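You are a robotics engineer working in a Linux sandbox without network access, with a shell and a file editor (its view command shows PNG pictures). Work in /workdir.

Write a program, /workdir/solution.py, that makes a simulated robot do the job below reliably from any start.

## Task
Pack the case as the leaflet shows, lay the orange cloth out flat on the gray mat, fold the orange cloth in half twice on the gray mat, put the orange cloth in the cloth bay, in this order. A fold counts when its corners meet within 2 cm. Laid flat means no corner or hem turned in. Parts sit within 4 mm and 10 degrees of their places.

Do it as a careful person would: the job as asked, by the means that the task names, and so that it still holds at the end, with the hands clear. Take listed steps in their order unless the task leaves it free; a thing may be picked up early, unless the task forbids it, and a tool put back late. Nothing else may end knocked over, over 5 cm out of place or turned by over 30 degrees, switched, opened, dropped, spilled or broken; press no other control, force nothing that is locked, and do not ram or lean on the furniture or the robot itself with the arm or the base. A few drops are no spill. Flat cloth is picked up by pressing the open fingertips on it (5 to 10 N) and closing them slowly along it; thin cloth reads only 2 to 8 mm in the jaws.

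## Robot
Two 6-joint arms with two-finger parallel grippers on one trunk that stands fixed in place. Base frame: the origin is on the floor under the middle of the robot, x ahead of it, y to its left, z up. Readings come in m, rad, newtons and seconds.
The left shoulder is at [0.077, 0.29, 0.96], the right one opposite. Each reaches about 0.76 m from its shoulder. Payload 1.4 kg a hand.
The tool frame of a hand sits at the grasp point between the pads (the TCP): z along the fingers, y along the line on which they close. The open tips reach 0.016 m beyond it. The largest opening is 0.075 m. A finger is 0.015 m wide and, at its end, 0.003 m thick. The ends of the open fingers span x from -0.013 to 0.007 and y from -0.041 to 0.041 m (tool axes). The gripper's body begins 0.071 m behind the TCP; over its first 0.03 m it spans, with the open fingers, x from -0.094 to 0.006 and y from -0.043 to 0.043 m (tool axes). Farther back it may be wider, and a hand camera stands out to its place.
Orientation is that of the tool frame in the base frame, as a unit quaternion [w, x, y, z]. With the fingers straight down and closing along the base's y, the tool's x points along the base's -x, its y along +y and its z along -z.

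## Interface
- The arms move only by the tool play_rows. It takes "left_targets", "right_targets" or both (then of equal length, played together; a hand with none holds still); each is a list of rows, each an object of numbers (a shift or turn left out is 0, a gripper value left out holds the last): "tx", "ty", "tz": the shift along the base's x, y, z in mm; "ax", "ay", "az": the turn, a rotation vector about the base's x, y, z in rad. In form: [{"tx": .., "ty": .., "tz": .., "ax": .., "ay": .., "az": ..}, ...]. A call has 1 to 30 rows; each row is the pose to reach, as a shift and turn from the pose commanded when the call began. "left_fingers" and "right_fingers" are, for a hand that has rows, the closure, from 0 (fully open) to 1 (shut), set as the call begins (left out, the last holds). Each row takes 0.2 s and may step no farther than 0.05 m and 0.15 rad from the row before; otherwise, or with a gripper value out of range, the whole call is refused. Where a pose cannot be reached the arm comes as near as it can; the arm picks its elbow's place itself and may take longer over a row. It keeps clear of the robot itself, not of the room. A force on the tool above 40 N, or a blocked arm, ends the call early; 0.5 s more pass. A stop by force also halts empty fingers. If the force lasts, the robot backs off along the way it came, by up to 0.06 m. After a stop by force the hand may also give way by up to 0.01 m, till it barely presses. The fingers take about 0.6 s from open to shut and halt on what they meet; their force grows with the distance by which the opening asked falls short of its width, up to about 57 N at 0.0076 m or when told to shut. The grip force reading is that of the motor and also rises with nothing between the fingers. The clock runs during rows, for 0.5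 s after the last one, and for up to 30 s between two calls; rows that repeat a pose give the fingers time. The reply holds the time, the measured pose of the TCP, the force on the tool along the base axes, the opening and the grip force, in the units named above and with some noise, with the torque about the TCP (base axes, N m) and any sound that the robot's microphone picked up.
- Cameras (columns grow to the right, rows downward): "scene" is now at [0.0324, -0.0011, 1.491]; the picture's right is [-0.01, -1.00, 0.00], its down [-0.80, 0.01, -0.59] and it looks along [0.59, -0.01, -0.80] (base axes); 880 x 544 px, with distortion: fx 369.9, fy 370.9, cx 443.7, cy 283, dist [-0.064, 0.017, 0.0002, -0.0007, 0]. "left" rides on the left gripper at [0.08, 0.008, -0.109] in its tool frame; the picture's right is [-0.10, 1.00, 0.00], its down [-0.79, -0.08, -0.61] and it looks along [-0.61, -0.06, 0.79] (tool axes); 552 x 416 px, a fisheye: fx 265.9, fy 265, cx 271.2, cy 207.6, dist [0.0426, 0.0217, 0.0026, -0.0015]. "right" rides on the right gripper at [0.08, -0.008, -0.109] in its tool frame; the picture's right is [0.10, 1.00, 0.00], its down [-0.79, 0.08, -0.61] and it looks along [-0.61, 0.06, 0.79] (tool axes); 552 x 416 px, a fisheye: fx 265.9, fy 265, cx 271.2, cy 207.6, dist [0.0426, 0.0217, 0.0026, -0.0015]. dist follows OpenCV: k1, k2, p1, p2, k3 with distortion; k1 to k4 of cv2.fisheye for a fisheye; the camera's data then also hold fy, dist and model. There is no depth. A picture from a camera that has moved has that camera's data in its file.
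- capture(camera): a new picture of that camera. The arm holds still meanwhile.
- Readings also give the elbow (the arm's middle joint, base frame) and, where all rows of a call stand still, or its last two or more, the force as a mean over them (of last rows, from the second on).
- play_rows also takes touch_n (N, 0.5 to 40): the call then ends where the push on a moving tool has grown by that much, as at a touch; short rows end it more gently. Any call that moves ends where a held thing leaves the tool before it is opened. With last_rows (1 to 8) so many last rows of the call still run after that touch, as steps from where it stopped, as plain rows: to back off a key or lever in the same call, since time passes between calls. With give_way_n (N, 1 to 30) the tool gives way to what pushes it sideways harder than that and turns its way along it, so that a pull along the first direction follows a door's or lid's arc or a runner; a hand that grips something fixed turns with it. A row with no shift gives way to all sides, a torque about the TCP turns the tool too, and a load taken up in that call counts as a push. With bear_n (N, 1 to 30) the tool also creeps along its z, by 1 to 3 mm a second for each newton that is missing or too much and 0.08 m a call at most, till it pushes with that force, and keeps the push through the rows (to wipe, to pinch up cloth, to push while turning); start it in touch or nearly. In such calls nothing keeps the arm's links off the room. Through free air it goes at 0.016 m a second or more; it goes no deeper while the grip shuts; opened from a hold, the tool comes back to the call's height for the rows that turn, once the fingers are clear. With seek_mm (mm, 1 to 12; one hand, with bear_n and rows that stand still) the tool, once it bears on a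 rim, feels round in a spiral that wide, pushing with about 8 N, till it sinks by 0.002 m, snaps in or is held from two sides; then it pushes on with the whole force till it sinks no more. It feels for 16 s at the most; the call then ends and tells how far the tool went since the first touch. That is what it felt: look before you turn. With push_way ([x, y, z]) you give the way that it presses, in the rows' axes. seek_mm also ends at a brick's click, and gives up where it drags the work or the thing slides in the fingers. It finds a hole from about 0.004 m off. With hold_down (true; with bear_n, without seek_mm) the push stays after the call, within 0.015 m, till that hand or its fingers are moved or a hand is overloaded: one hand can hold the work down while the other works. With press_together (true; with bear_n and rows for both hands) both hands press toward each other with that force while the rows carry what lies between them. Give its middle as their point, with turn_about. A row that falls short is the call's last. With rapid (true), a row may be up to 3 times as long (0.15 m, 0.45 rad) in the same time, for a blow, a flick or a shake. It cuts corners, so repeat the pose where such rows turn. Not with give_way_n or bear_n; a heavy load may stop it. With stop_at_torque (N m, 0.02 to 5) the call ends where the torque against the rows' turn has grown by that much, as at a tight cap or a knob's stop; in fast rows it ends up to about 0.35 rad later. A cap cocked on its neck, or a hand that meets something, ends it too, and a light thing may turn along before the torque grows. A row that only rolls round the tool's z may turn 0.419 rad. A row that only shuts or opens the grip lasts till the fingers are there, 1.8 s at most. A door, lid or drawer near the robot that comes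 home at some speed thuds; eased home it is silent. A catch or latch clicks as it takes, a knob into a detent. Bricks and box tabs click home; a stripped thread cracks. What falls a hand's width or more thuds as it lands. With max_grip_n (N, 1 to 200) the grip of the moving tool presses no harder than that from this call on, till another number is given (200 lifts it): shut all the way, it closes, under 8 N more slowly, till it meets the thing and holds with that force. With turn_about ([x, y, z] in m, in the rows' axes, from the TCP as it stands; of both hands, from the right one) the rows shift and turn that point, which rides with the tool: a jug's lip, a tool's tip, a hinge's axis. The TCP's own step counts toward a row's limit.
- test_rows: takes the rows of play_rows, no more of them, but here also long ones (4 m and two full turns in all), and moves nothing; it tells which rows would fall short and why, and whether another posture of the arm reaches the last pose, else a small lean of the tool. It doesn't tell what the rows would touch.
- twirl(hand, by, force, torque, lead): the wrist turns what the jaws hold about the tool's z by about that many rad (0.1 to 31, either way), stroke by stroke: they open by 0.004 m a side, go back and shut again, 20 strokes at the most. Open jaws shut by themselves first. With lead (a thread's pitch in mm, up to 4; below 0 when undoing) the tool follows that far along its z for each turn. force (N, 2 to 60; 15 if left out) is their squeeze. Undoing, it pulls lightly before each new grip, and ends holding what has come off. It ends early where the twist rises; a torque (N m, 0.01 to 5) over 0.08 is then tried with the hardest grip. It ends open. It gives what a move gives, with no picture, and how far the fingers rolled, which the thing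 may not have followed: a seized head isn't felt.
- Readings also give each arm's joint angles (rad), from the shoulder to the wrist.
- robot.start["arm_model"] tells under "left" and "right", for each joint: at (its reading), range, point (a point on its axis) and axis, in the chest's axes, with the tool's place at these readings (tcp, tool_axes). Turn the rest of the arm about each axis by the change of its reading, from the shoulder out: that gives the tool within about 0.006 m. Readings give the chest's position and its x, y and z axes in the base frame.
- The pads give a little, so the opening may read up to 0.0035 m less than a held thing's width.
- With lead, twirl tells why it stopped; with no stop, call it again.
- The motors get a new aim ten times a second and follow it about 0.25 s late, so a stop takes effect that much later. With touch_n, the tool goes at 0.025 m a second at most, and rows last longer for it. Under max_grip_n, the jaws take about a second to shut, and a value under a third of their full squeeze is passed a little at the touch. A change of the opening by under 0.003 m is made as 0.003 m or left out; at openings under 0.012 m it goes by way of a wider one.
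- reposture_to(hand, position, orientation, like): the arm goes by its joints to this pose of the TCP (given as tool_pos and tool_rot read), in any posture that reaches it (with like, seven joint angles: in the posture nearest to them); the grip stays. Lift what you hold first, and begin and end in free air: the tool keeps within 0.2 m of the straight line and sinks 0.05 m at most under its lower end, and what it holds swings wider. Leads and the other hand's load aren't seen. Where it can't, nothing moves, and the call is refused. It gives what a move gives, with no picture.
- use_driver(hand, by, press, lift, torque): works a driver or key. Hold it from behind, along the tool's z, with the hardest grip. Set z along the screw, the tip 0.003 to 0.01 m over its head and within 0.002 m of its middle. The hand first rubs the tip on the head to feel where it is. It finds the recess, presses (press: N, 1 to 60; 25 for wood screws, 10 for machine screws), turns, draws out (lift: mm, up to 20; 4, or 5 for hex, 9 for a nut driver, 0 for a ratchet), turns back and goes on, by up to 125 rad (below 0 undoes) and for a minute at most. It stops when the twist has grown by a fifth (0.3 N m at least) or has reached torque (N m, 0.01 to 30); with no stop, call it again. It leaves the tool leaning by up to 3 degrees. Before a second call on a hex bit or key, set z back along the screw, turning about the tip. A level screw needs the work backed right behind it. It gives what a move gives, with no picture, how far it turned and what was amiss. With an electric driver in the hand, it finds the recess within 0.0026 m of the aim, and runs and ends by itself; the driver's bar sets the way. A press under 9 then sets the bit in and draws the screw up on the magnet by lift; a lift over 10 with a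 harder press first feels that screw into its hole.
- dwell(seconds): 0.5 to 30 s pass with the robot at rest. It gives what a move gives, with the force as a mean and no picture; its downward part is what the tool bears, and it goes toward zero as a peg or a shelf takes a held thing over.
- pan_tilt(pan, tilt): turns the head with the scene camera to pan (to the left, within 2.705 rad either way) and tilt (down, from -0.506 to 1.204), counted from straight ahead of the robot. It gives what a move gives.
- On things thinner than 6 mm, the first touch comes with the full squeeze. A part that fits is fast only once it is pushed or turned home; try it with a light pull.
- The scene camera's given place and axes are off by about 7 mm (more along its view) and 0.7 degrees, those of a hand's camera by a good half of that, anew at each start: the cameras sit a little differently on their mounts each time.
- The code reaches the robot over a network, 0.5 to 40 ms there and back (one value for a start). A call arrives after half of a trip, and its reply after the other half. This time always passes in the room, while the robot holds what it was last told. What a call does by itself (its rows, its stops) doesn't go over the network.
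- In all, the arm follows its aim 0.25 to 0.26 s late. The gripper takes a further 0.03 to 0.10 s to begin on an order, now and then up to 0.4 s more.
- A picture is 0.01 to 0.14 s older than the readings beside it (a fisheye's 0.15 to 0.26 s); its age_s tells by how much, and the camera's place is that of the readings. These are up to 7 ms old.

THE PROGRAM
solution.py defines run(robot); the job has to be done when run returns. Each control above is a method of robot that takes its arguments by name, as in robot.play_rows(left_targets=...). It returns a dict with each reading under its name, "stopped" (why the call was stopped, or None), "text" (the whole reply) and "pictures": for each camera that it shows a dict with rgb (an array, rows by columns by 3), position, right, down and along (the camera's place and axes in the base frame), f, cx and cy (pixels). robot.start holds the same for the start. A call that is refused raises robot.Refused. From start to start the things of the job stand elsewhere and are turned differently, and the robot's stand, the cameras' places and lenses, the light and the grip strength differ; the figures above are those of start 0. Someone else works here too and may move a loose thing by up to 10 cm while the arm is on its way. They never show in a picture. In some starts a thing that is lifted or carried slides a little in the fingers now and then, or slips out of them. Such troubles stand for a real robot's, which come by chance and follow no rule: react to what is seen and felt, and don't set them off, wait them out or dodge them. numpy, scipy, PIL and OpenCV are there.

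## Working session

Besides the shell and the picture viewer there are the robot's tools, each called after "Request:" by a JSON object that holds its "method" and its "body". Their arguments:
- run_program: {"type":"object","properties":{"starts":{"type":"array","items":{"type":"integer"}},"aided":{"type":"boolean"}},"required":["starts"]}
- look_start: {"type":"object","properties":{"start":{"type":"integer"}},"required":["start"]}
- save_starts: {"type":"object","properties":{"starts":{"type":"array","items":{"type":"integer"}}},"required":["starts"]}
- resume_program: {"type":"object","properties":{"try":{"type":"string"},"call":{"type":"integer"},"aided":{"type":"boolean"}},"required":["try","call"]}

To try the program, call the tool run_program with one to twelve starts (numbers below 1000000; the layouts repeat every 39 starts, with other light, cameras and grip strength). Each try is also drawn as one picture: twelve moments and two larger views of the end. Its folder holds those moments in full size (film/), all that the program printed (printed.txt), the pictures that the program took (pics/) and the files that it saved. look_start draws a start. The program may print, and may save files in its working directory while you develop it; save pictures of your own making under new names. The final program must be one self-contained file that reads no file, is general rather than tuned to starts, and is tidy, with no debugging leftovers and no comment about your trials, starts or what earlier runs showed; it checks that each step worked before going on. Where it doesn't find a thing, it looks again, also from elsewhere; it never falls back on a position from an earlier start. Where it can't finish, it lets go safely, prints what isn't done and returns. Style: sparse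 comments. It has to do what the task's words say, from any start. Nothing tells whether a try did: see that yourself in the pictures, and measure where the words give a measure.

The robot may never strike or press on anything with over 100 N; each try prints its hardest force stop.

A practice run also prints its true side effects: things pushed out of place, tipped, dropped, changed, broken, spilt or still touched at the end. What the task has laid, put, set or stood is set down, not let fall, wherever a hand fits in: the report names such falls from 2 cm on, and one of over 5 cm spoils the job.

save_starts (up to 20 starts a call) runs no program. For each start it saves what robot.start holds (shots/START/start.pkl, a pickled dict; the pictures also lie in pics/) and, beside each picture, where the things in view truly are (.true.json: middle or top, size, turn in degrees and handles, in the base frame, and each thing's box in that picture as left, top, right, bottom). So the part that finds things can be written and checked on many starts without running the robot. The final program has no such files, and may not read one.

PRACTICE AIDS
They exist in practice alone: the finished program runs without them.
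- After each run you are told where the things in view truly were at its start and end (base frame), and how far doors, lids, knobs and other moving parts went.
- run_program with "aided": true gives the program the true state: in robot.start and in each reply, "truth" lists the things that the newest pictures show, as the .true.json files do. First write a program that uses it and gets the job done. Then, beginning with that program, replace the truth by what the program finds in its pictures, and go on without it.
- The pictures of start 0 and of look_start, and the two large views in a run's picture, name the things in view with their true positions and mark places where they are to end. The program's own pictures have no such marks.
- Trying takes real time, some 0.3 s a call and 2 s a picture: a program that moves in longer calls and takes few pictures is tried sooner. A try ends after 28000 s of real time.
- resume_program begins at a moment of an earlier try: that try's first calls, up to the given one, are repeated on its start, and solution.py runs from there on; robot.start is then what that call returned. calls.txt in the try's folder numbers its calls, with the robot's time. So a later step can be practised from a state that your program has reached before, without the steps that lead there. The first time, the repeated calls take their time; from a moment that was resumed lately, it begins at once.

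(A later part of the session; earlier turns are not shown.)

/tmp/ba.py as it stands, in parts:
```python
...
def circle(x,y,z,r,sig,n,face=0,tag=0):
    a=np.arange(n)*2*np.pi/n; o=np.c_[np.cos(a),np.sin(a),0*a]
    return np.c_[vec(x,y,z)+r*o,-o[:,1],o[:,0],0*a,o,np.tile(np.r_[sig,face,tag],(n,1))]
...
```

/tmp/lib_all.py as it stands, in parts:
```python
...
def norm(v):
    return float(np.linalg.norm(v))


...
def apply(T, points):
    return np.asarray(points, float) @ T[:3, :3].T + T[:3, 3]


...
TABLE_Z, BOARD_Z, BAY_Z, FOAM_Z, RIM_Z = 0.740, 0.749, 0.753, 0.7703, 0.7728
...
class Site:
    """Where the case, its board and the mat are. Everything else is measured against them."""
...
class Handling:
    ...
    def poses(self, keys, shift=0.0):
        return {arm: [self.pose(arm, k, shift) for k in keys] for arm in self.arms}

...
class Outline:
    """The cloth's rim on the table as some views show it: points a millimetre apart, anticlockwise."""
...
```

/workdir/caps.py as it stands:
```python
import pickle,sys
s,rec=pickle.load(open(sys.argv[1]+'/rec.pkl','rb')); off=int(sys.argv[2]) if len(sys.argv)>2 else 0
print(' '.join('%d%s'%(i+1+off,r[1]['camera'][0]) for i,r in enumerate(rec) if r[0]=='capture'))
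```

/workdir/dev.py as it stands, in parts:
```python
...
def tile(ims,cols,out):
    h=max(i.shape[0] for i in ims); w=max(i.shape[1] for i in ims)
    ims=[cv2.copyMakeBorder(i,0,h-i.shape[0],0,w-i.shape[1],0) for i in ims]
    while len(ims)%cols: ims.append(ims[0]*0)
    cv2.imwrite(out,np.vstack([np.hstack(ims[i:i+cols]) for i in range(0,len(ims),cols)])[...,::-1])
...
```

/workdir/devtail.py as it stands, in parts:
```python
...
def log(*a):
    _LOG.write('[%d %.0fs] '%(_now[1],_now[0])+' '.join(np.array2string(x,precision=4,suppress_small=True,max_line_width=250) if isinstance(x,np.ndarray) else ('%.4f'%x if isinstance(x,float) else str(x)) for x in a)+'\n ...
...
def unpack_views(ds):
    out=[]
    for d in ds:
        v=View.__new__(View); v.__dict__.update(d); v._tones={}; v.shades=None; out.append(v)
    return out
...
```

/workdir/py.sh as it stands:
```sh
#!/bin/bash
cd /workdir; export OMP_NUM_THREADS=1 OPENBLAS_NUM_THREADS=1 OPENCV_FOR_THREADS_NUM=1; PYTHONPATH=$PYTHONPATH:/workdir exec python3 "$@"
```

View /workdir/v/a.png

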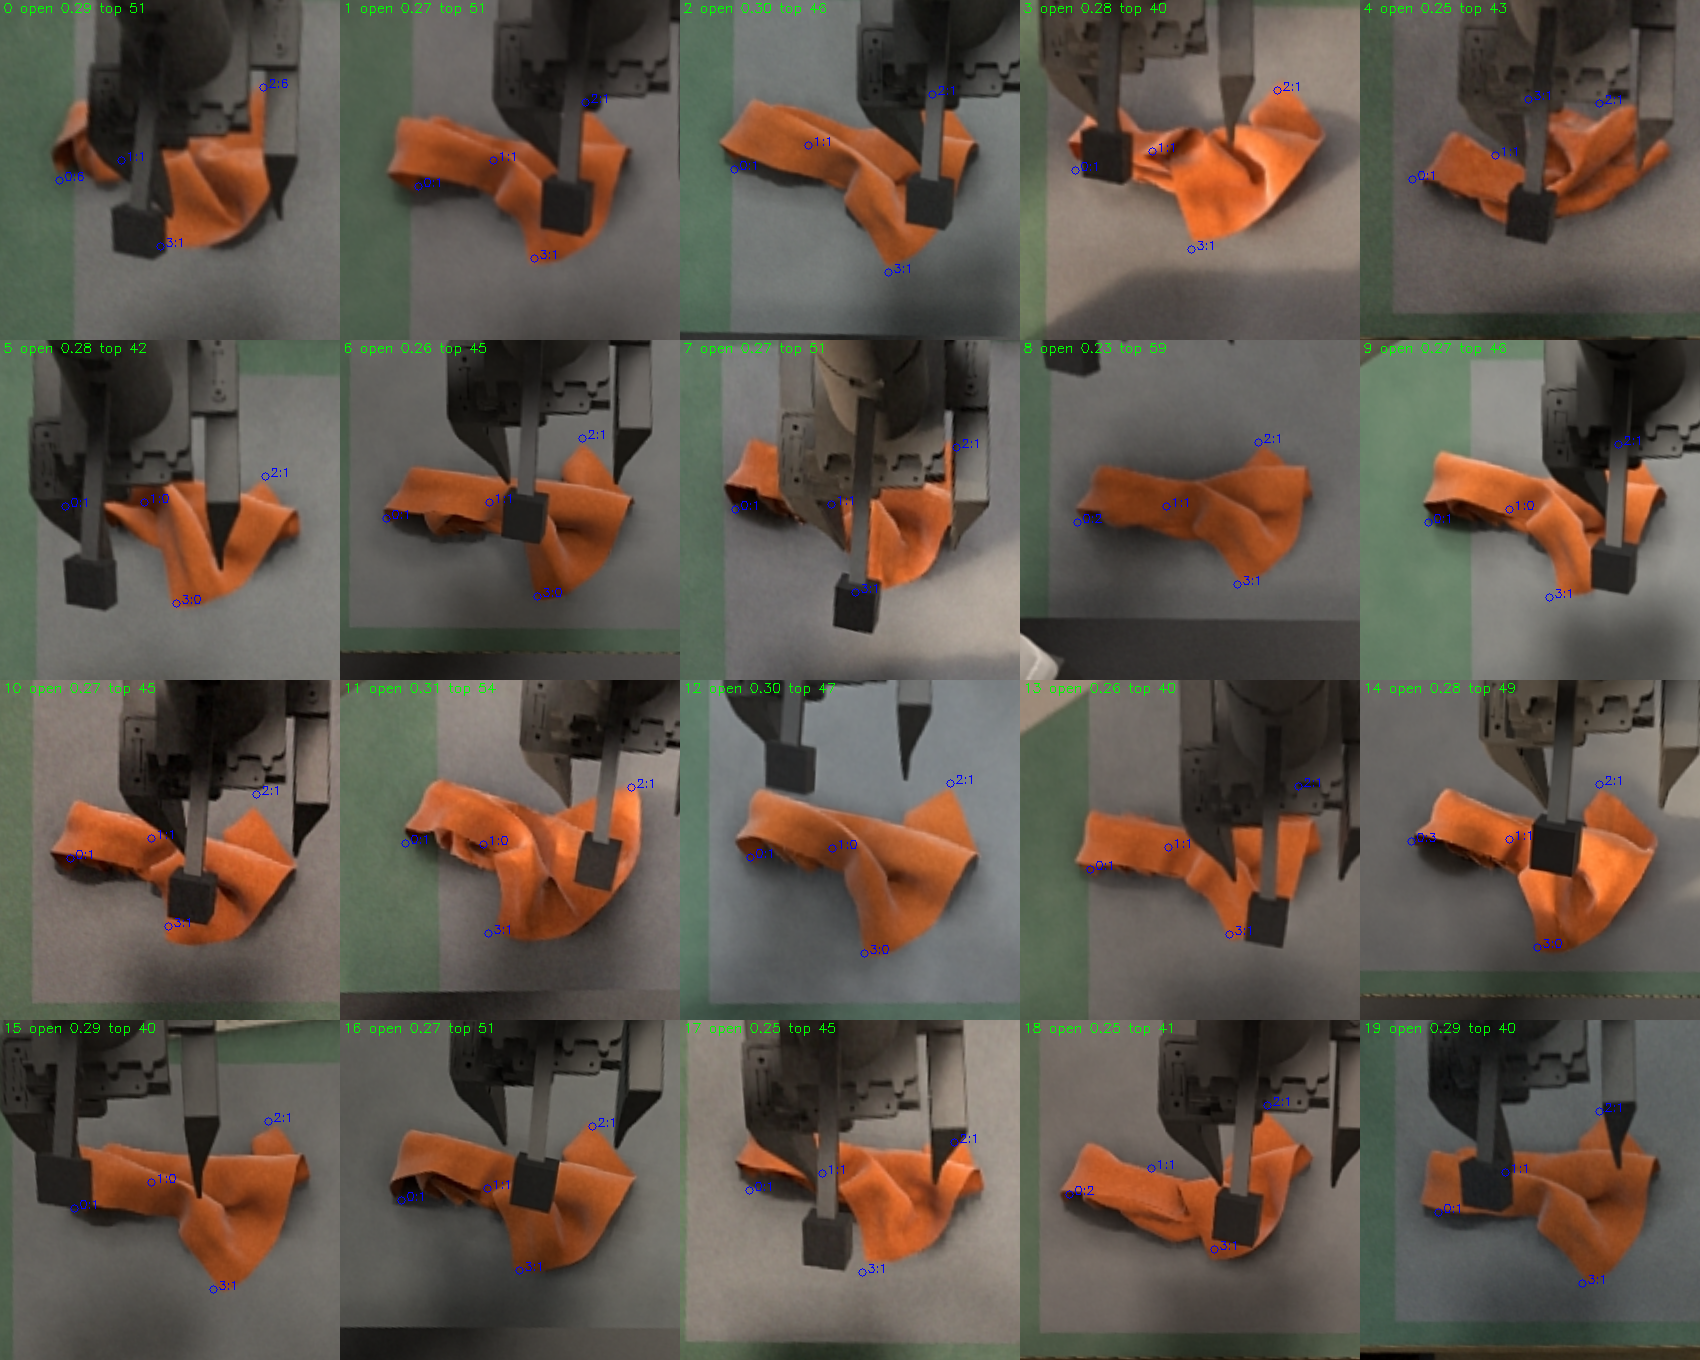

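View /workdir/v/b.png

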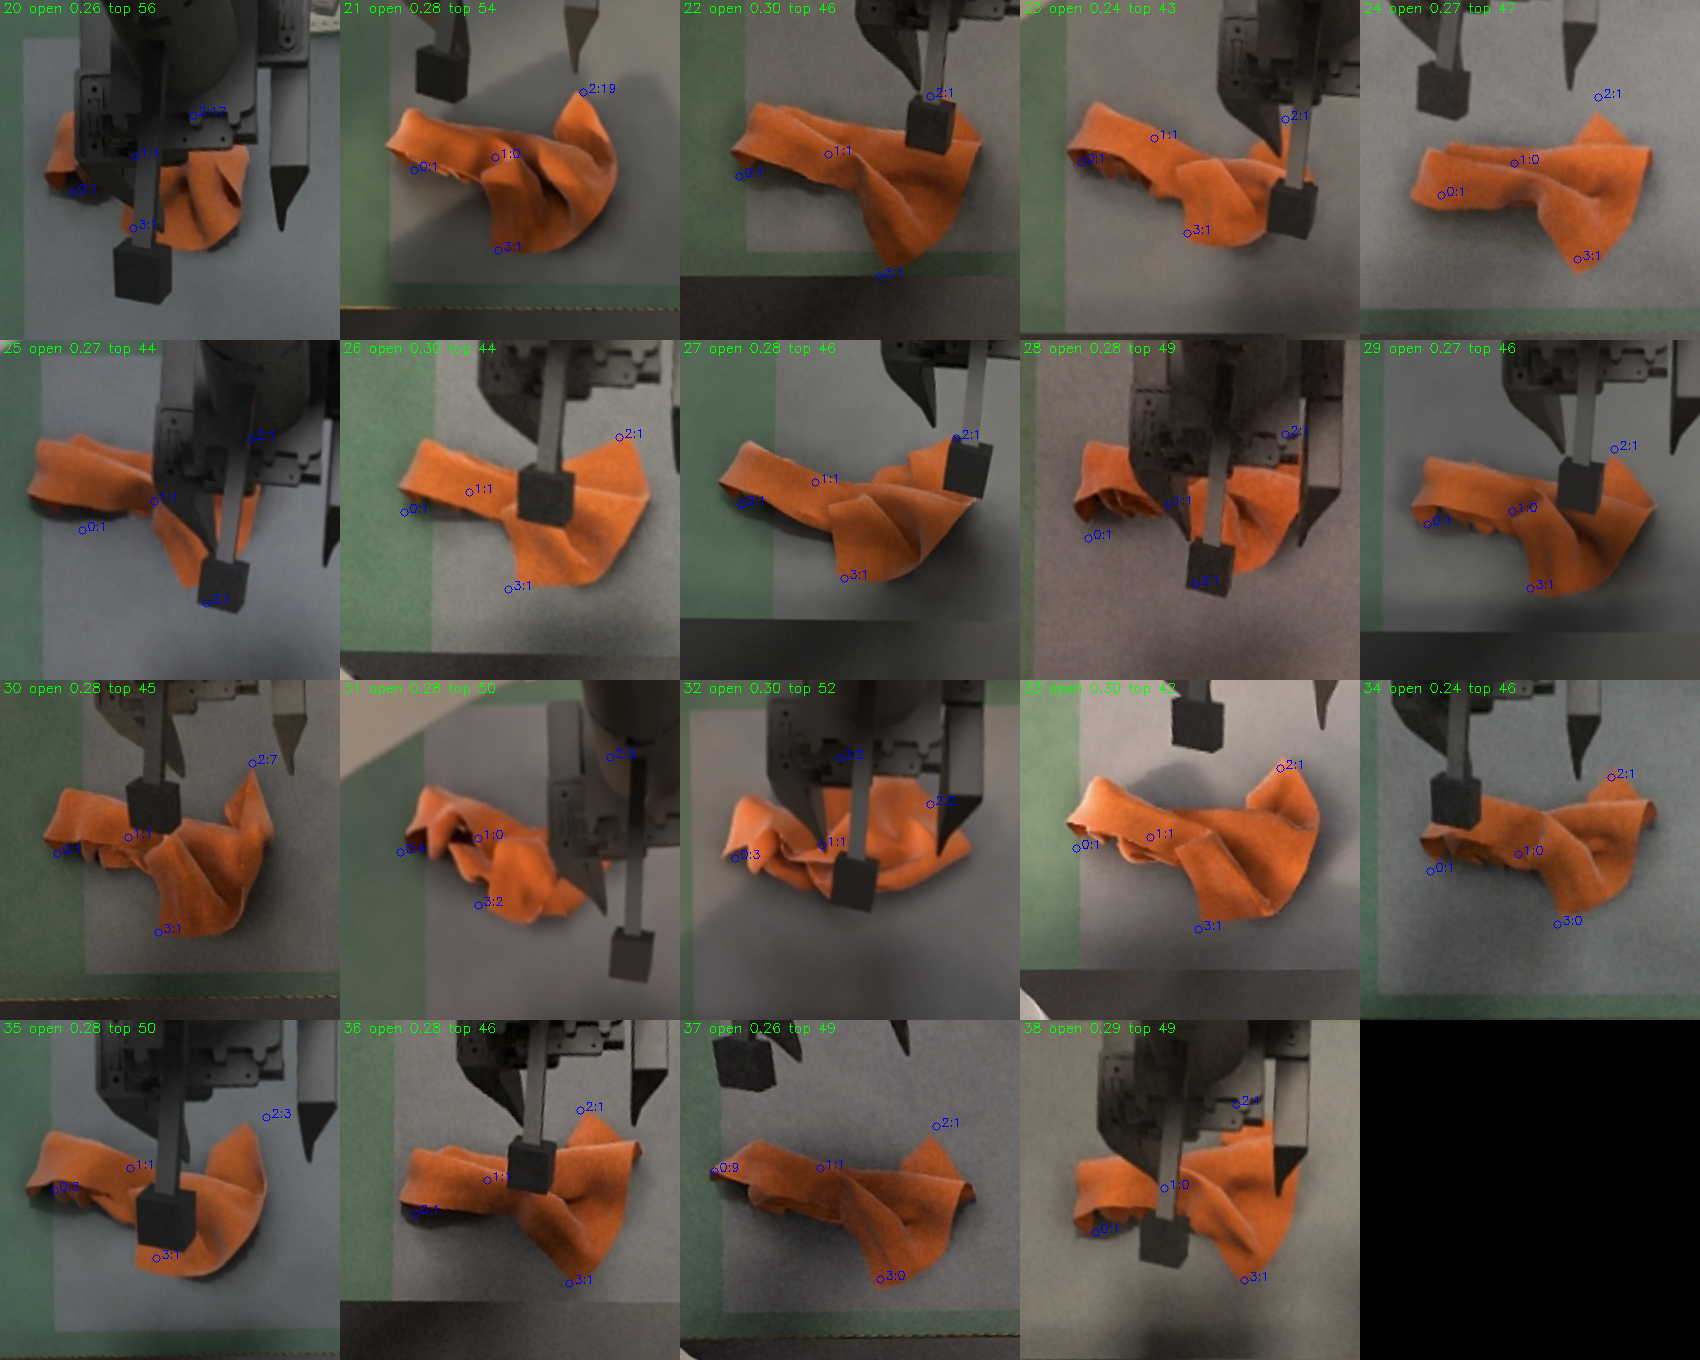

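```bash
cd /workdir && ls -d runs/01[3-9]* | tr '\n' ' '; echo; for d in runs/016_* runs/017_*; do echo "== $d"; grep -E "TRUE|LIFT|DRAG|SMOOTH|SETBACK|true \[" $d/log.txt | cut -c1-150; done; cat osheet.py ol.py
```

```text
runs/013_start11 runs/014_start1 runs/014_start32 runs/014_start4 runs/014_start8 runs/015_start0 runs/015_start1 runs/015_start11 runs/015_start33 runs/016_start0 runs/016_start1 runs/016_start11 runs/016_start33 runs/017_start11 runs/017_start19 runs/017_start33 runs/017_start7 runs/018_start19 runs/019_start7 
== runs/016_start0
[5 12s]  TRUE open 0.2900 top 0.7910 corners [[2, 213, 6], [25, 153, 1], [94, 10, 6], [-62, 114, 1]]
[7 12s] true [0, 2, 3]
[7 12s] LIFT inf 0.0042
[7 12s] DRAG 0.0706 [-0.0189 -0.1387  0.    ]
[20 38s]  TRUE open 0.3400 top 0.7830 corners [[45, 114, 9], [34, 55, 1], [-17, -158, 7], [-37, 43, 1]]
[22 38s] true [0, 2, 3]
[22 38s] LIFT 5.4461 1.7257
[43 76s]  TRUE open 0.8600 top 0.7710 corners [[28, 74, 1], [62, -179, 1], [-190, -184, 15], [-186, 70, 9]]
[45 76s] true [0, 1, 2, 3]
[45 76s] LIFT 2.5060 0.7056
[61 108s]  TRUE open 0.8100 top 0.7760 corners [[-8, 53, 1], [58, -184, 1], [-189, -191, 17], [-183, 61, 1]]
[63 108s] true [1, 2, 3]
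[63 108s] LIFT 2.1636 3.0352
[82 153s]  TRUE open 0.8100 top 0.7610 corners [[-111, 72, 1], [82, 68, 1], [104, -180, 21], [-102, -173, 4]]
== runs/016_start1
[5 13s]  TRUE open 0.2700 top 0.7910 corners [[-23, 196, 1], [4, 121, 1], [62, 29, 1], [-95, 80, 1]]
[7 13s] true [0, 2, 3]
[7 13s] LIFT 8.4429 0.6762
[7 13s] DRAG 0.0363 [ 0.0392 -0.1406  0.    ]
[21 43s]  TRUE open 0.3400 top 0.7820 corners [[31, 138, 1], [10, 60, 2], [55, -156, 15], [-89, -6, 1]]
[23 43s] true [0, 2, 3]
[23 43s] LIFT 1.6659 1.3780
[43 84s]  TRUE open 0.8400 top 0.7640 corners [[-151, 98, 3], [58, 39, 1], [85, -190, 1], [-156, -140, 1]]
[45 84s] true [0, 2, 3]
[45 84s] LIFT 2.2980 3.2064
[62 124s]  TRUE open 0.7500 top 0.7800 corners [[69, 106, 1], [110, -122, 1], [-144, -152, 8], [-138, 83, 1]]
[64 124s] true [0, 1, 2, 3]
[64 124s] LIFT 2.2091 2.5558
[81 170s]  TRUE open 0.7300 top 0.7700 corners [[73, -167, 1], [-154, -145, 1], [-145, 99, 12], [40, 77, 4]]
== runs/016_start11
[5 13s]  TRUE open 0.3100 top 0.7940 corners [[-6, 225, 1], [-6, 147, 0], [50, -1, 1], [-96, 142, 1]]
[7 13s] true [0, 2, 3]
[7 13s] LIFT 2.2096 1.2098
[29 57s]  TRUE open 0.7900 top 0.7710 corners [[111, 152, 1], [132, -44, 8], [-118, -66, 8], [-80, 181, 1]]
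[31 57s] true [1, 2, 3]
[31 57s] LIFT 2.5714 2.9132
[49 104s]  TRUE open 0.8700 top 0.7630 corners [[130, -78, 1], [-126, -50, 11], [-116, 191, 11], [88, 179, 1]]
[51 104s] true [0, 1, 2]
[51 104s] LIFT 1.9439 3.0473
[70 148s]  TRUE open 0.8100 top 0.7660 corners [[-115, -64, 8], [-90, 194, 1], [114, 203, 3], [122, -36, 0]]
[72 148s] true [0, 1, 2, 3]
[72 148s] LIFT 1.4685 1.1278
[90 190s]  TRUE open 0.8900 top 0.7650 corners [[-118, -72, 9], [-108, 185, 1], [137, 180, 11], [124, -61, 1]]
== runs/016_start33
[5 12s]  TRUE open 0.3000 top 0.7820 corners [[-24, 200, 1], [-13, 126, 1], [57, -4, 1], [-105, 78, 1]]
[7 12s] true [2, 3]
[7 12s] LIFT 18.1762 0.9109
[7 12s] DRAG 0.0000 [ 0.0571 -0.1429  0.    ]
[19 37s]  TRUE open 0.3500 top 0.7680 corners [[31, 135, 1], [16, 63, 1], [77, -155, 2], [-56, -9, 1]]
[21 37s] true [0, 2, 3]
[21 37s] LIFT 2.9634 0.9236
[34 62s] SETBACK the cloth was not pinched
[35 62s]  TRUE open 0.3400 top 0.7660 corners [[30, 135, 1], [16, 63, 1], [89, -144, 9], [-58, -20, 15]]
[37 62s] true [2, 3]
[37 62s] LIFT 5.9984 2.5583
[57 101s]  TRUE open 0.7600 top 0.7720 corners [[79, 64, 1], [121, -180, 1], [-122, -169, 22], [-108, 62, 15]]
[59 101s] true [1, 3]
[60 101s]  TRUE open 0.7600 top 0.7720 corners [[79, 64, 1], [121, -180, 1], [-122, -169, 22], [-108, 62, 15]]
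== runs/017_start11
[5 13s]  TRUE open 0.3100 top 0.7940 corners [[-6, 225, 1], [-6, 147, 0], [50, -1, 1], [-96, 142, 1]]
[7 13s] true [0, 2, 3]
[7 13s] LIFT 3.6244 2.1954
[17 36s] SETBACK the arm fell short
[18 36s]  TRUE open 0.2900 top 0.8230 corners [[-4, 224, 3], [-8, 141, 0], [38, 24, 67], [-80, 135, 51]]
[20 36s] true []
[21 36s]  TRUE open 0.2900 top 0.8230 corners [[-4, 224, 3], [-8, 141, 0], [38, 24, 67], [-80, 135, 51]]
[23 36s] true []
== runs/017_start19
[5 12s]  TRUE open 0.2900 top 0.7800 corners [[-71, 147, 1], [-30, 80, 1], [31, -14, 1], [-142, 3, 1]]
[7 12s] true [2, 3]
[7 12s] LIFT 3.6638 1.1659
[32 58s]  TRUE open 0.8600 top 0.7560 corners [[-153, -210, 1], [-156, 49, 1], [45, 70, 2], [72, -182, 0]]
[34 58s] true [0, 1]
[34 58s] LIFT 3.0272 1.6433
[52 100s]  TRUE open 0.8400 top 0.7580 corners [[-175, -187, 1], [-174, 73, 1], [33, 86, 1], [43, -170, 0]]
[54 100s] true [0, 1]
[54 100s] LIFT 3.0675 1.3635
[65 128s] SETBACK the cloth was not pinched
[66 128s]  TRUE open 0.8600 top 0.7530 corners [[-173, -192, 2], [-181, 67, 1], [31, 86, 1], [43, -170, 0]]
[68 128s] true [0, 1]
[68 128s] LIFT 3.0399 1.0481
[86 170s]  TRUE open 0.8800 top 0.7510 corners [[-186, -194, 1], [-180, 67, 1], [30, 78, 1], [38, -176, 0]]
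[88 170s] true [0, 1]
[88 170s] LIFT 3.1052 1.7894
[106 208s]  TRUE open 0.8300 top 0.7590 corners [[-184, -189, 1], [-185, 65, 1], [5, 98, 1], [39, -155, 0]]
[108 208s] true [0, 1]
== runs/017_start33
[5 12s]  TRUE open 0.3000 top 0.7820 corners [[-24, 200, 1], [-13, 126, 1], [57, -4, 1], [-105, 78, 1]]
[7 12s] true [0, 2, 3]
[7 12s] LIFT 5.1143 2.0347
[7 12s] DRAG 0.0000 [ 0.0355 -0.1519  0.    ]
[20 49s]  TRUE open 0.3800 top 0.7670 corners [[49, 116, 1], [20, 42, 1], [61, -163, 1], [-63, -8, 1]]
[22 49s] true [0, 2, 3]
[22 49s] LIFT 4.4024 1.8388
[46 99s]  TRUE open 0.8400 top 0.7620 corners [[112, 70, 1], [116, -188, 1], [-72, -187, 6], [-109, 66, 1]]
[48 99s] true [1, 3]
[49 99s]  TRUE open 0.8400 top 0.7620 corners [[112, 70, 1], [116, -188, 1], [-72, -187, 6], [-109, 66, 1]]
[51 99s] true [1, 3]
== runs/017_start7
[5 12s]  TRUE open 0.2700 top 0.7910 corners [[21, 190, 1], [26, 94, 1], [83, -31, 1], [-63, 70, 1]]
[7 12s] true [0, 2, 3]
[7 12s] LIFT 5.2505 1.4010
[7 12s] DRAG 0.1639 [ 0.0307 -0.16    0.    ]
[20 43s]  TRUE open 0.3500 top 0.7770 corners [[126, 86, 25], [24, 24, 2], [40, -177, 1], [-57, -5, 1]]
[22 43s] true [0, 2, 3]
[22 43s] LIFT 4.4918 0.9087
[45 90s]  TRUE open 0.8800 top 0.7560 corners [[106, 152, 1], [15, -5, 5], [-166, -109, 1], [-153, 154, 1]]
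[47 90s] true [0, 2, 3]
[47 90s] LIFT 2.9281 2.2223
[65 134s]  TRUE open 0.9000 top 0.7600 corners [[108, 154, 1], [84, -107, 1], [-151, -106, 1], [-152, 153, 1]]
[67 134s] true [0, 1, 2, 3]
[67 134s] SMOOTH 0.1111
[77 150s]  TRUE open 0.9300 top 0.7500 corners [[120, 167, 1], [102, -95, 1], [-149, -104, 1], [-142, 157, 1]]
[79 150s] true [0, 1, 2, 3]
[79 150s] SMOOTH 0.1727
[89 166s]  TRUE open 0.9800 top 0.7450 corners [[118, 160, 1], [114, -104, 1], [-149, -99, 1], [-148, 168, 1]]
[91 166s] true [0, 1, 2, 3]
# osheet.py out cols size run[:calls] ...  top-down scene views with outline corners and true corners
from ol import *
import re,ast
out,cols,size=sys.argv[1],int(sys.argv[2]),int(sys.argv[3]); ims=[]
for a in sys.argv[4:]:
    run,_,calls=a.partition(':'); run='runs/'+run; V=pickle.load(open(run+'/views.pkl','rb')); site=Site.__new__(Site); site.__dict__.update(V.pop('site')); txt=open(run+'/log.txt').read()
    for n in ([int(c) for c in calls.split(',')] if calls else [n for n in V if not V[n]['fisheye']]):
        v=unpack_views([V[n]])[0]; o=Outline([v],site); m=re.search(r'\[%d \d+s\].*TRUE open (\S+) top \S+ corners (.*)'%n,txt)
        half=float(os.environ.get('HALF',0.25)); mid=o.middle if 'HALF' in os.environ and o.area>0.001 else None
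        im,px=draw(v,site,None if 'NOC' in os.environ else o,size,half,mid,note='%s:%d %s'%(run.split('start')[-1],n,m[1][:4] if m else ''))
        if m:
            for k,c in enumerate(ast.literal_eval(m[2])): p=px(apply(site.poses['mat'],vec(*c)/1000)); cv2.drawMarker(im,p,(0,0,255),0,6); cv2.putText(im,str(k),(p[0]-10,p[1]+12),0,.4,(80,80,255))
        ims.append(im)
    while not calls and len(ims)%cols: ims.append(ims[0]*0)
tile(ims,cols,out)
from dev import *
def draw(v,site,o,size=400,half=0.25,mid=None,note=''):
    M=site.poses['mat'][:3,3] if mid is None else mid; k=size/2/half
    X,Y=np.meshgrid(M[0]+half-np.arange(size)/k,M[1]+half-np.arange(size)/k,indexing='ij')
    im=sample(v.rgb.astype(np.float32),v.project(np.stack([X,Y,X*0+.741],-1))).astype(np.uint8).copy()
    px=lambda p:(int(round((M[1]+half-p[1])*k)),int(round((M[0]+half-p[0])*k)))
    if o is not None:
      for c in o.corners:
        cv2.circle(im,px(c.point),3,(0,255,255),1); cv2.putText(im,'%.1f'%c.flaw,(px(c.point)[0]+4,px(c.point)[1]),0,.4,(255,255,0))
    cv2.putText(im,note,(2,12),0,.45,(255,255,0))
    return im,px
if __name__=='__main__':
  ims=[]
  for s in STARTS:
    rig,views,d=load_rig('runs/008_start%d/cp_cal.pkl'%s); t=time.time(); o=Outline(views[0],rig.site); F=Folder(rig)
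    c=min(o.corners,key=lambda c:c.flaw); t1=time.time(); H=F.kite(c)
    print(s,'%.2f %.2f'%(t1-t,time.time()-t1),o.area,H.cost,H.angles[rig.left][[0,6,-1]].round(2).tolist() if np.isfinite(H.cost) else '')
    ims.append(draw(views[0],rig.site,o,300,0.2,o.middle,str(s))[0])
  tile(ims,4,'v/a.png')
```

```bash
cd /workdir && ./py.sh osheet.py v/a.png 5 330 017_start19 017_start33 017_start7 016_start11 016_start0
```

```text
(no output)
```

View /workdir/v/a.png

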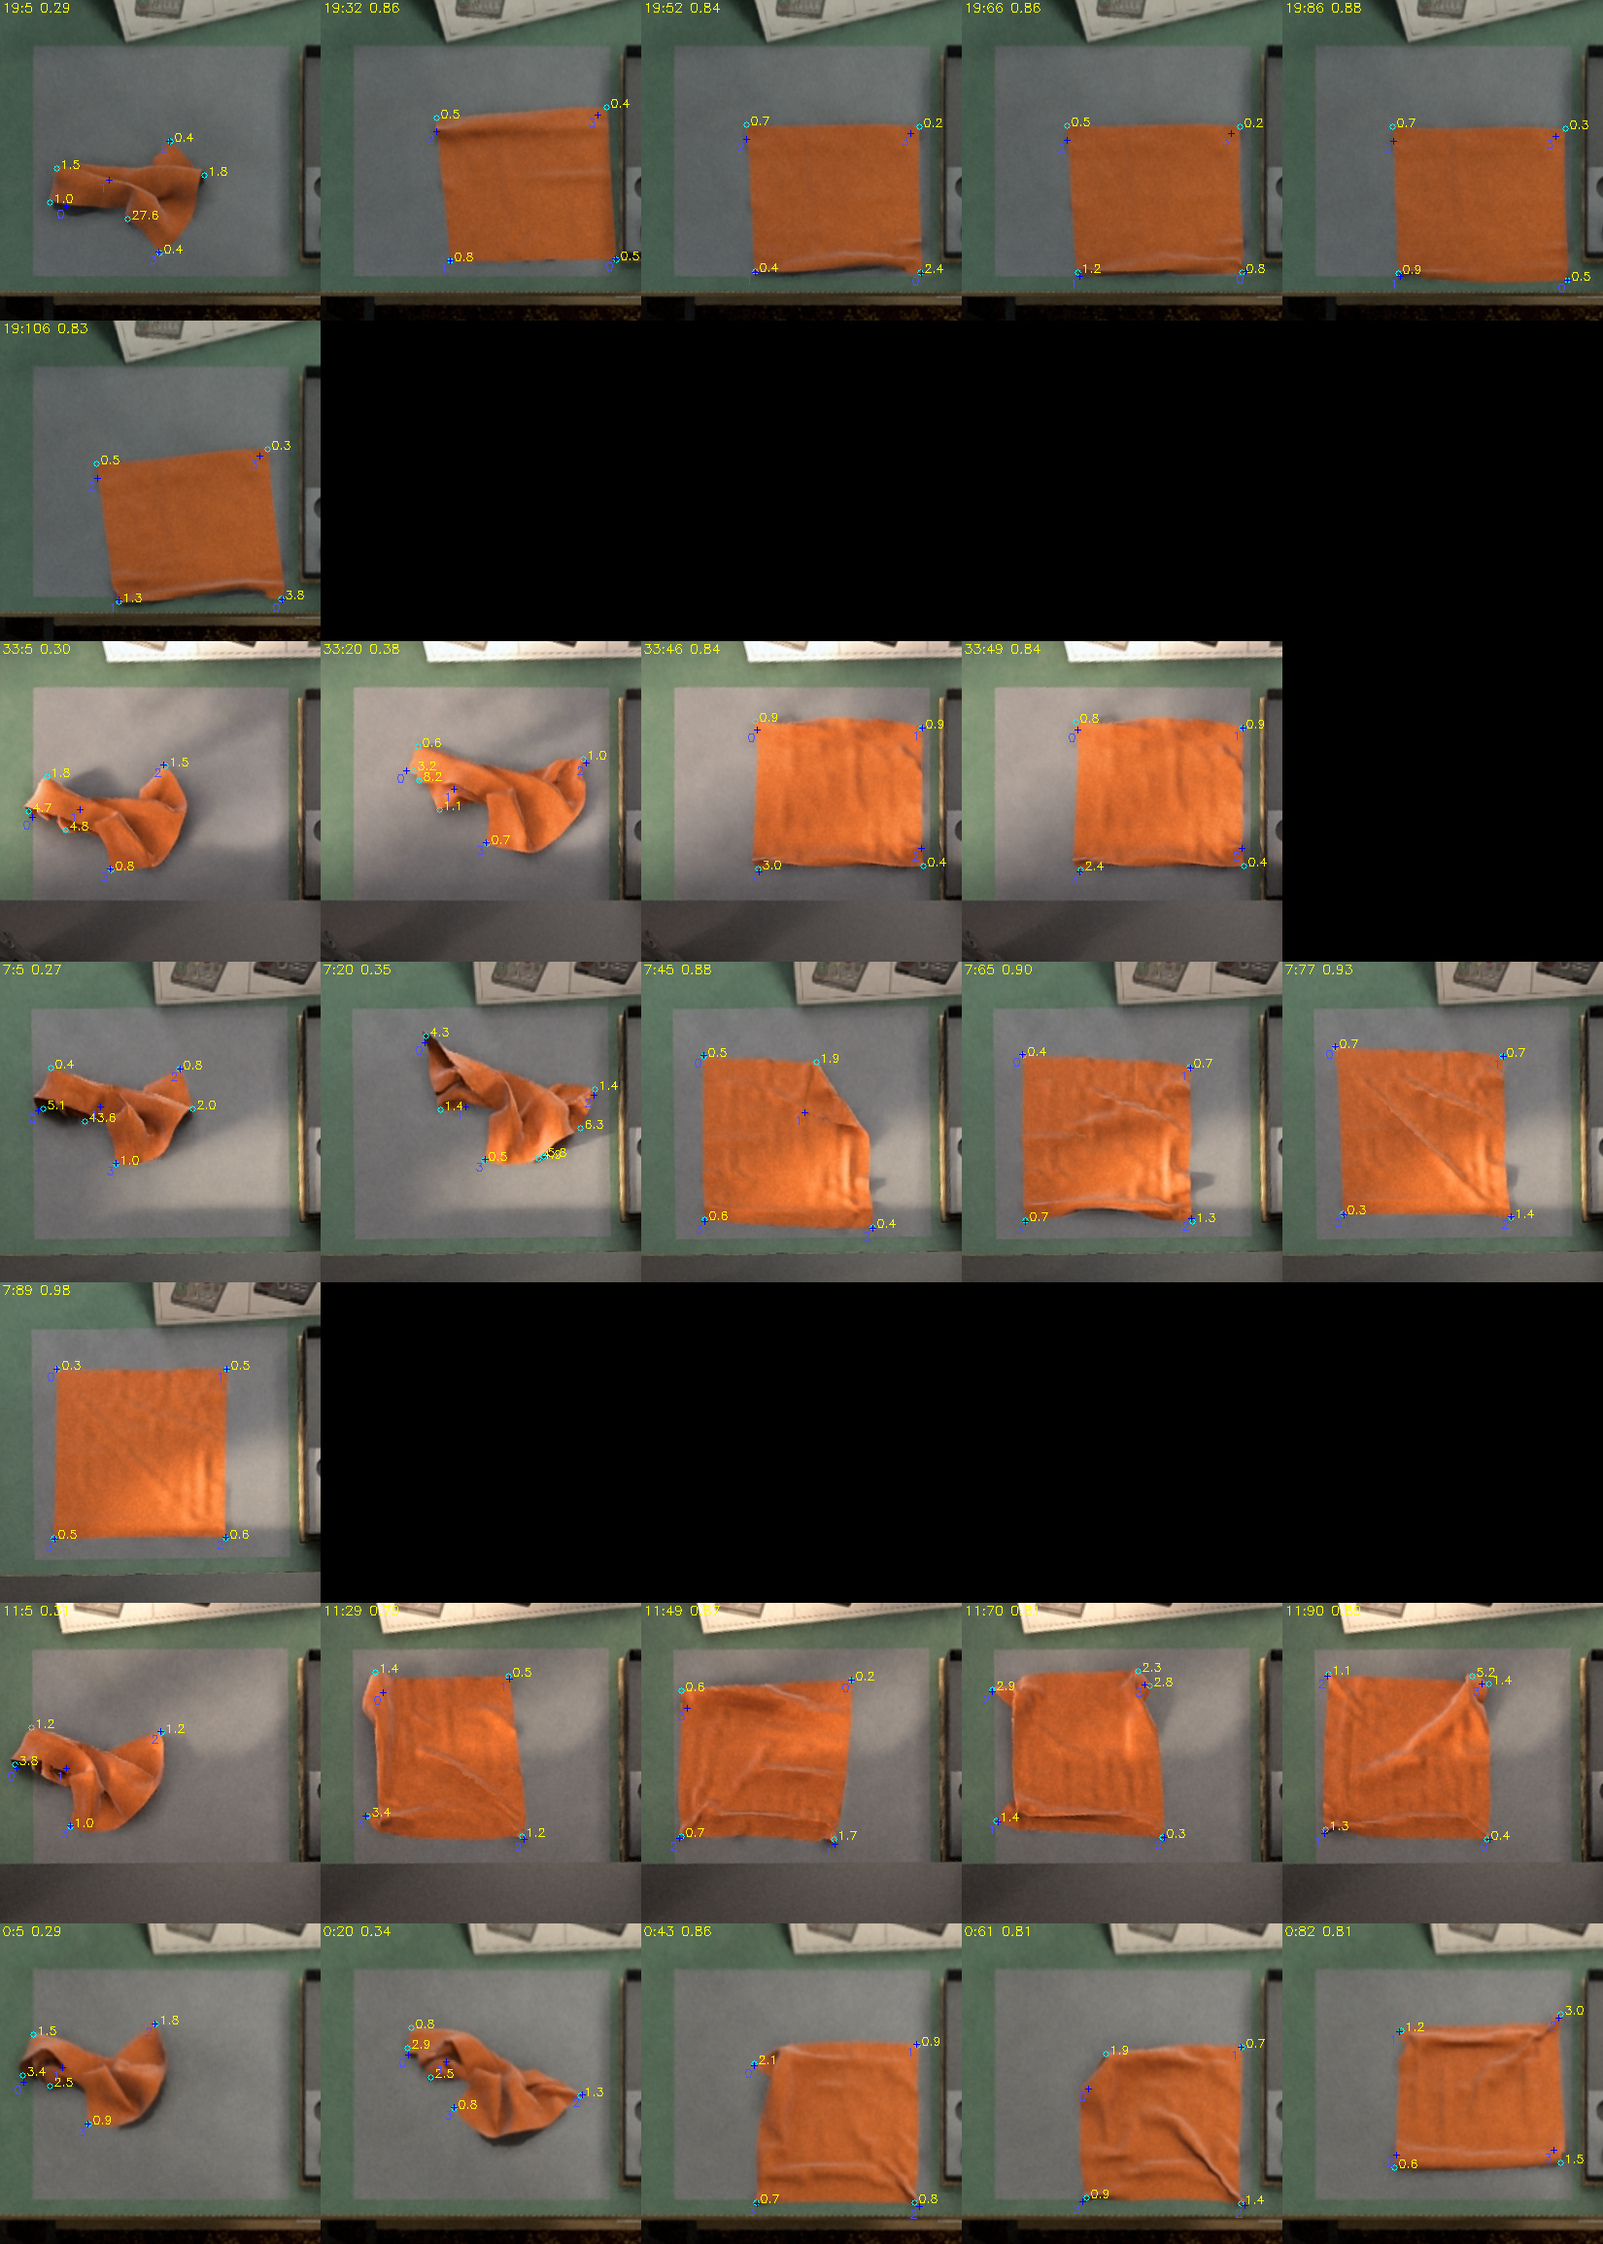

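```bash
cd /workdir && awk '/^def experiment/{f=1} f' runs/018_start19/solution.py; cut -c1-170 runs/018_start19/log.txt | grep -v stretch | head -40; python3 caps.py runs/017_start19 | head -5; cat rsheet.py
```

```text
def experiment(robot):
    rig,_=restore(robot,'/workdir/runs/017_start19/cp_lay1.pkl'); F=Folder(rig)
    o=F.survey(); true=trues(F,o)
    a,b=true[0],true[1]
    if (b.index-a.index)%len(o.rim)>len(o.rim)/2: a,b=b,a
    a,b=Grip(a,1),Grip(b,0)
    H=min([F.lifting(a,b),F.lifting(b,a)],key=lambda h:h.cost)
    old=F.carry
    def carry(h,keys,step=0.025,rest=1):
        for k in keys:
            old(h,[k],step,0)
            if k>0 or h is not H:
                rig.scene(); true_cloth(rig,'k%d'%k); rig.robot.capture(camera='left')
    F.carry=carry
    F.lay(H); trues(F,F.survey())
[52 0s]  TRUE open 0.8400 top 0.7580 corners [[-175, -187, 1], [-174, 73, 1], [33, 86, 1], [43, -170, 0]]
[54 0s] area 0.0591 [([-173, -185], 72, 2.3), ([53, -182], 92, 0.2), ([56, 85], 84, 0.5), ([-172, 72], 97, 0.6)] sides [0.2187 0.26   0.2074 0.2562] [0.3432 0.3258]
[54 0s] true [0, 1]
[54 0s] pinch [('left', [-153, 62], [1.6, -0.15, 0.0], [1.72, -0.3, 0.25], np.float64(-0.03)), ('right', [-153, -176], [1.45, 0.15, 0.0], [1.36, 0.72, 0.25], np.float64(0
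[60 112s]   pressed left miss [-0.9  0.3  0.2  3.6  2.8  6.5] F [-1.7  1.3 15. ]
[60 112s]   pressed right miss [-3.3 -1.3 -1.2 -1.9 11.6 -1.7] F [-0.8 -1.5 10.3]
[62 119s]   shut left 0.0020 50.6000
[62 119s]   shut right 0.0022 6.3000
[63 120s]   carried left 0.0020 50.1000 miss [ 0.9 -0.9  2.7 -8.2  4.5  2.2] F [ 2.1 -0.4 -2.3]
[63 120s]   carried right 0.0022 6.7000 miss [-0.6 -0.2 -2.7 -4.2 -0.4  2.6] F [-1.  -2.5 -0.7]
[64 120s] k1 TRUE open 0.7900 top 0.7860 corners [[-154, -188, 27], [-160, 72, 34], [12, 96, 1], [43, -157, 0]]
[66 121s]   carried left 0.0020 49.8000 miss [ 0.2  0.2  2.5 -7.1  2.  -3.3] F [ 3.5 -1.9 -0.6]
[66 121s]   carried right 0.0022 6.3000 miss [-3.8 -0.4 -1.8 -4.8  2.1 11.3] F [-0.7 -0.1 -2.2]
[67 121s] k2 TRUE open 0.5900 top 0.8620 corners [[-132, -188, 104], [-128, 71, 110], [-1, 89, 1], [15, -165, 0]]
[69 123s]   carried left 0.0020 50.3000 miss [-0.9 -2.2 -0.3 -5.4  4.9  1. ] F [-3.3 -0.1 -0.7]
[69 123s]   carried right 0.0022 6.5000 miss [-0.7 -0.8  1.9  2.3 -2.7  1.7] F [-4.  -3.9 -1.6]
[70 123s] k3 TRUE open 0.3500 top 0.9440 corners [[-76, -187, 188], [-75, 66, 189], [-16, 84, 1], [-4, -170, 0]]
[72 124s]   carried left 0.0020 50.5000 miss [-0.7 -0.5 -3.2  6.2  1.7 -3.9] F [-5.6  0.5 -3.8]
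[72 124s]   carried right 0.0022 6.4000 miss [0.4 1.7 0.4 9.6 4.4 6.1] F [1.3 0.9 0.6]
[73 124s] k4 TRUE open 0.2000 top 1.0100 corners [[5, -182, 254], [5, 65, 255], [39, 87, 42], [28, -169, 36]]
[75 126s]   carried left 0.0020 50.3000 miss [-0.6 -0.4 -0.8  5.9 -2.3 -3.8] F [-0.7  0.6 -1. ]
[75 126s]   carried right 0.0022 6.4000 miss [ 0.1 -1.7 -4.9 -8.7  7.4 -5.6] F [2.8 1.4 1.5]
[76 126s] k5 TRUE open 0.1500 top 1.0300 corners [[109, -177, 262], [107, 58, 269], [134, 76, 53], [134, -180, 59]]
[80 129s] down 0.2113 [[1.57, -0.15, 0.0], [1.57, 0.15, 0.0]]
[81 131s]   carried left 0.0020 50.1000 miss [ 0.  -1.1 -1.  -7.3  9.2 -7.5] F [10.1  2.   3.3]
[81 131s]   carried right 0.0022 6.6000 miss [-0.   2.  -4.5  3.1  9.2  5. ] F [2.7 0.9 0.9]
[82 131s] k0 TRUE open 0.1000 top 1.0190 corners [[109, -186, 254], [107, 71, 260], [116, 78, 44], [115, -178, 49]]
[84 132s]   carried left 0.0020 50.0000 miss [ 0.6  1.8 -3.1 -2.9 14.   3.9] F [ 6.7 -0.3  2. ]
[84 132s]   carried right 0.0022 6.9000 miss [-1.9  1.6  3.4 10.3 -6.8  6.8] F [0.8 0.2 0.6]
[85 132s] k1 TRUE open 0.0800 top 0.9950 corners [[79, -188, 235], [82, 73, 233], [82, 78, 17], [73, -178, 23]]
[87 134s]   carried left 0.0020 50.0000 miss [-2.7 -0.2  0.1  3.8 -3.1  2.6] F [ 3.1 -0.5  1.9]
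[87 134s]   carried right 0.0022 6.0000 miss [ 0.6 -0.2  3.3 -0.2 -5.7  2.2] F [-10.6  -5.9  -4.6]
[88 134s] k2 TRUE open 0.3000 top 0.9360 corners [[28, -191, 178], [26, 72, 178], [81, 81, 1], [83, -173, 0]]
[90 136s]   carried left 0.0020 49.2000 miss [ 1.4  2.2 -0.7  3.7 -6.1  1.7] F [ 4.1 -0.6 -0.4]
[90 136s]   carried right 0.0022 6.7000 miss [-2.8  1.7 -4.   6.5 10.9  5. ] F [3.8 3.5 0.4]
[91 136s] k3 TRUE open 0.4900 top 0.8660 corners [[-32, -189, 108], [-28, 74, 114], [81, 81, 1], [81, -172, 0]]
[93 137s]   carried left 0.0020 50.7000 miss [  1.4   1.1   0.8  -2.1 -11.5  -5.3] F [ 5.3 -0.1 -2.4]
[93 137s]   carried right 0.0022 6.1000 miss [ 0.5  0.8 -1.5  0.9  0.3 -1.6] F [ 4.5  3.9 -1.2]
[94 137s] k4 TRUE open 0.7200 top 0.8040 corners [[-90, -190, 49], [-94, 74, 52], [77, 82, 1], [81, -172, 0]]
[96 138s]   carried left 0.0020 50.3000 miss [-1.6 -1.  -0.3 -2.6 -0.1  4.6] F [2.3 0.8 0. ]
5s 6l 7r 10l 11r 32s 33l 34r 37l 38r 52s 53l 54r 57l 58r 66s 67l 68r 71l 72r 86s 87l 88r 91l 92r 106s 107l 108r
import sys,cv2,pickle,numpy as np
# rsheet.py run out cols size call[:x0,y0,x1,y1] ...   (call numbers as in log.txt, from rec.pkl; env OFF = first call of a resumed run)
import os
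run,out,cols,size=sys.argv[1],sys.argv[2],int(sys.argv[3]),int(sys.argv[4]); off=int(os.environ.get('OFF',0))
start,rec=pickle.load(open(run+'/rec.pkl','rb')); ims=[]; crop=None
args=sys.argv[5:]
if args and args[0]=='all': args=[str(i+1+off)+(args[1] if len(args)>1 else '') for i,r in enumerate(rec) if r[0]=='capture']
for n in args:
    if ':' in n: n,c=n.split(':'); crop=list(map(int,c.split(','))) if c else None
    im=list(rec[int(n)-1-off][2]['pictures'].values())[0]['rgb'][...,::-1]
    if crop: im=im[crop[1]:crop[3],crop[0]:crop[2]]
    h=size*3//4; s=min(size/im.shape[1],h/im.shape[0]); im=cv2.resize(np.ascontiguousarray(im),None,fx=s,fy=s,interpolation=cv2.INTER_AREA if s<1 else cv2.INTER_CUBIC)
    o=np.zeros((h,size,3),np.uint8); o[:im.shape[0],:im.shape[1]]=im[:h,:size]; cv2.putText(o,n,(3,14),0,.5,(0,255,255),1); ims.append(o)
while len(ims)%cols: ims.append(ims[0]*0)
cv2.imwrite(out,np.vstack([np.hstack(ims[i:i+cols]) for i in range(0,len(ims),cols)]))
```

```bash
cd /workdir && cat > /tmp/feat.py <<'E'
from ol import *
import re,ast
ims=[]
for run in sorted(glob.glob('runs/01[5-7]_start*')):
    V=pickle.load(open(run+'/views.pkl','rb')); site=Site.__new__(Site); site.__dict__.update(V.pop('site')); txt=open(run+'/log.txt').read()
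    for n in [n for n in V if not V[n]['fisheye'] and n+1 in V and n+2 in V][:2]:
        m=re.search(r'\[%d \d+s\].*TRUE open (\S+) top \S+ corners (.*)'%n,txt)
        if not m or float(m[1])>0.5: continue
        vs=unpack_views([V[n],V[n+1],V[n+2]]); o=Outline(vs,site); own=apply(site.poses['mat'],np.array(ast.literal_eval(m[2]))/1000+(0,0,TABLE_Z))
        xs,ys=o.grid; i0,j0=int((o.middle[0]-xs[0])*1000),int((o.middle[1]-ys[0])*1000)
        im=np.dstack([np.where(s,np.where(k,255,0),110) for k,s in o.masks]).astype(np.uint8)
        for c in o.corners:
            u=(int((c.point[1]-ys[0])*1000),int((c.point[0]-xs[0])*1000)); d=np.linalg.norm((own-c.point)[:,:2],axis=1)
            cv2.circle(im,u,4,(255,128,0) if d.min()<0.01 else (128,128,128),2)
        im=np.ascontiguousarray(cv2.copyMakeBorder(im,200,200,200,200,0)[i0+70:i0+330,j0+30:j0+370][::-1,::-1]); cv2.putText(im,run[5:]+':%d'%n,(2,12),0,.4,(255,255,255)); ims.append(im)
tile(ims,4,'v/a.png'); print(len(ims))
E
./py.sh /tmp/feat.py
```

```text
20
```

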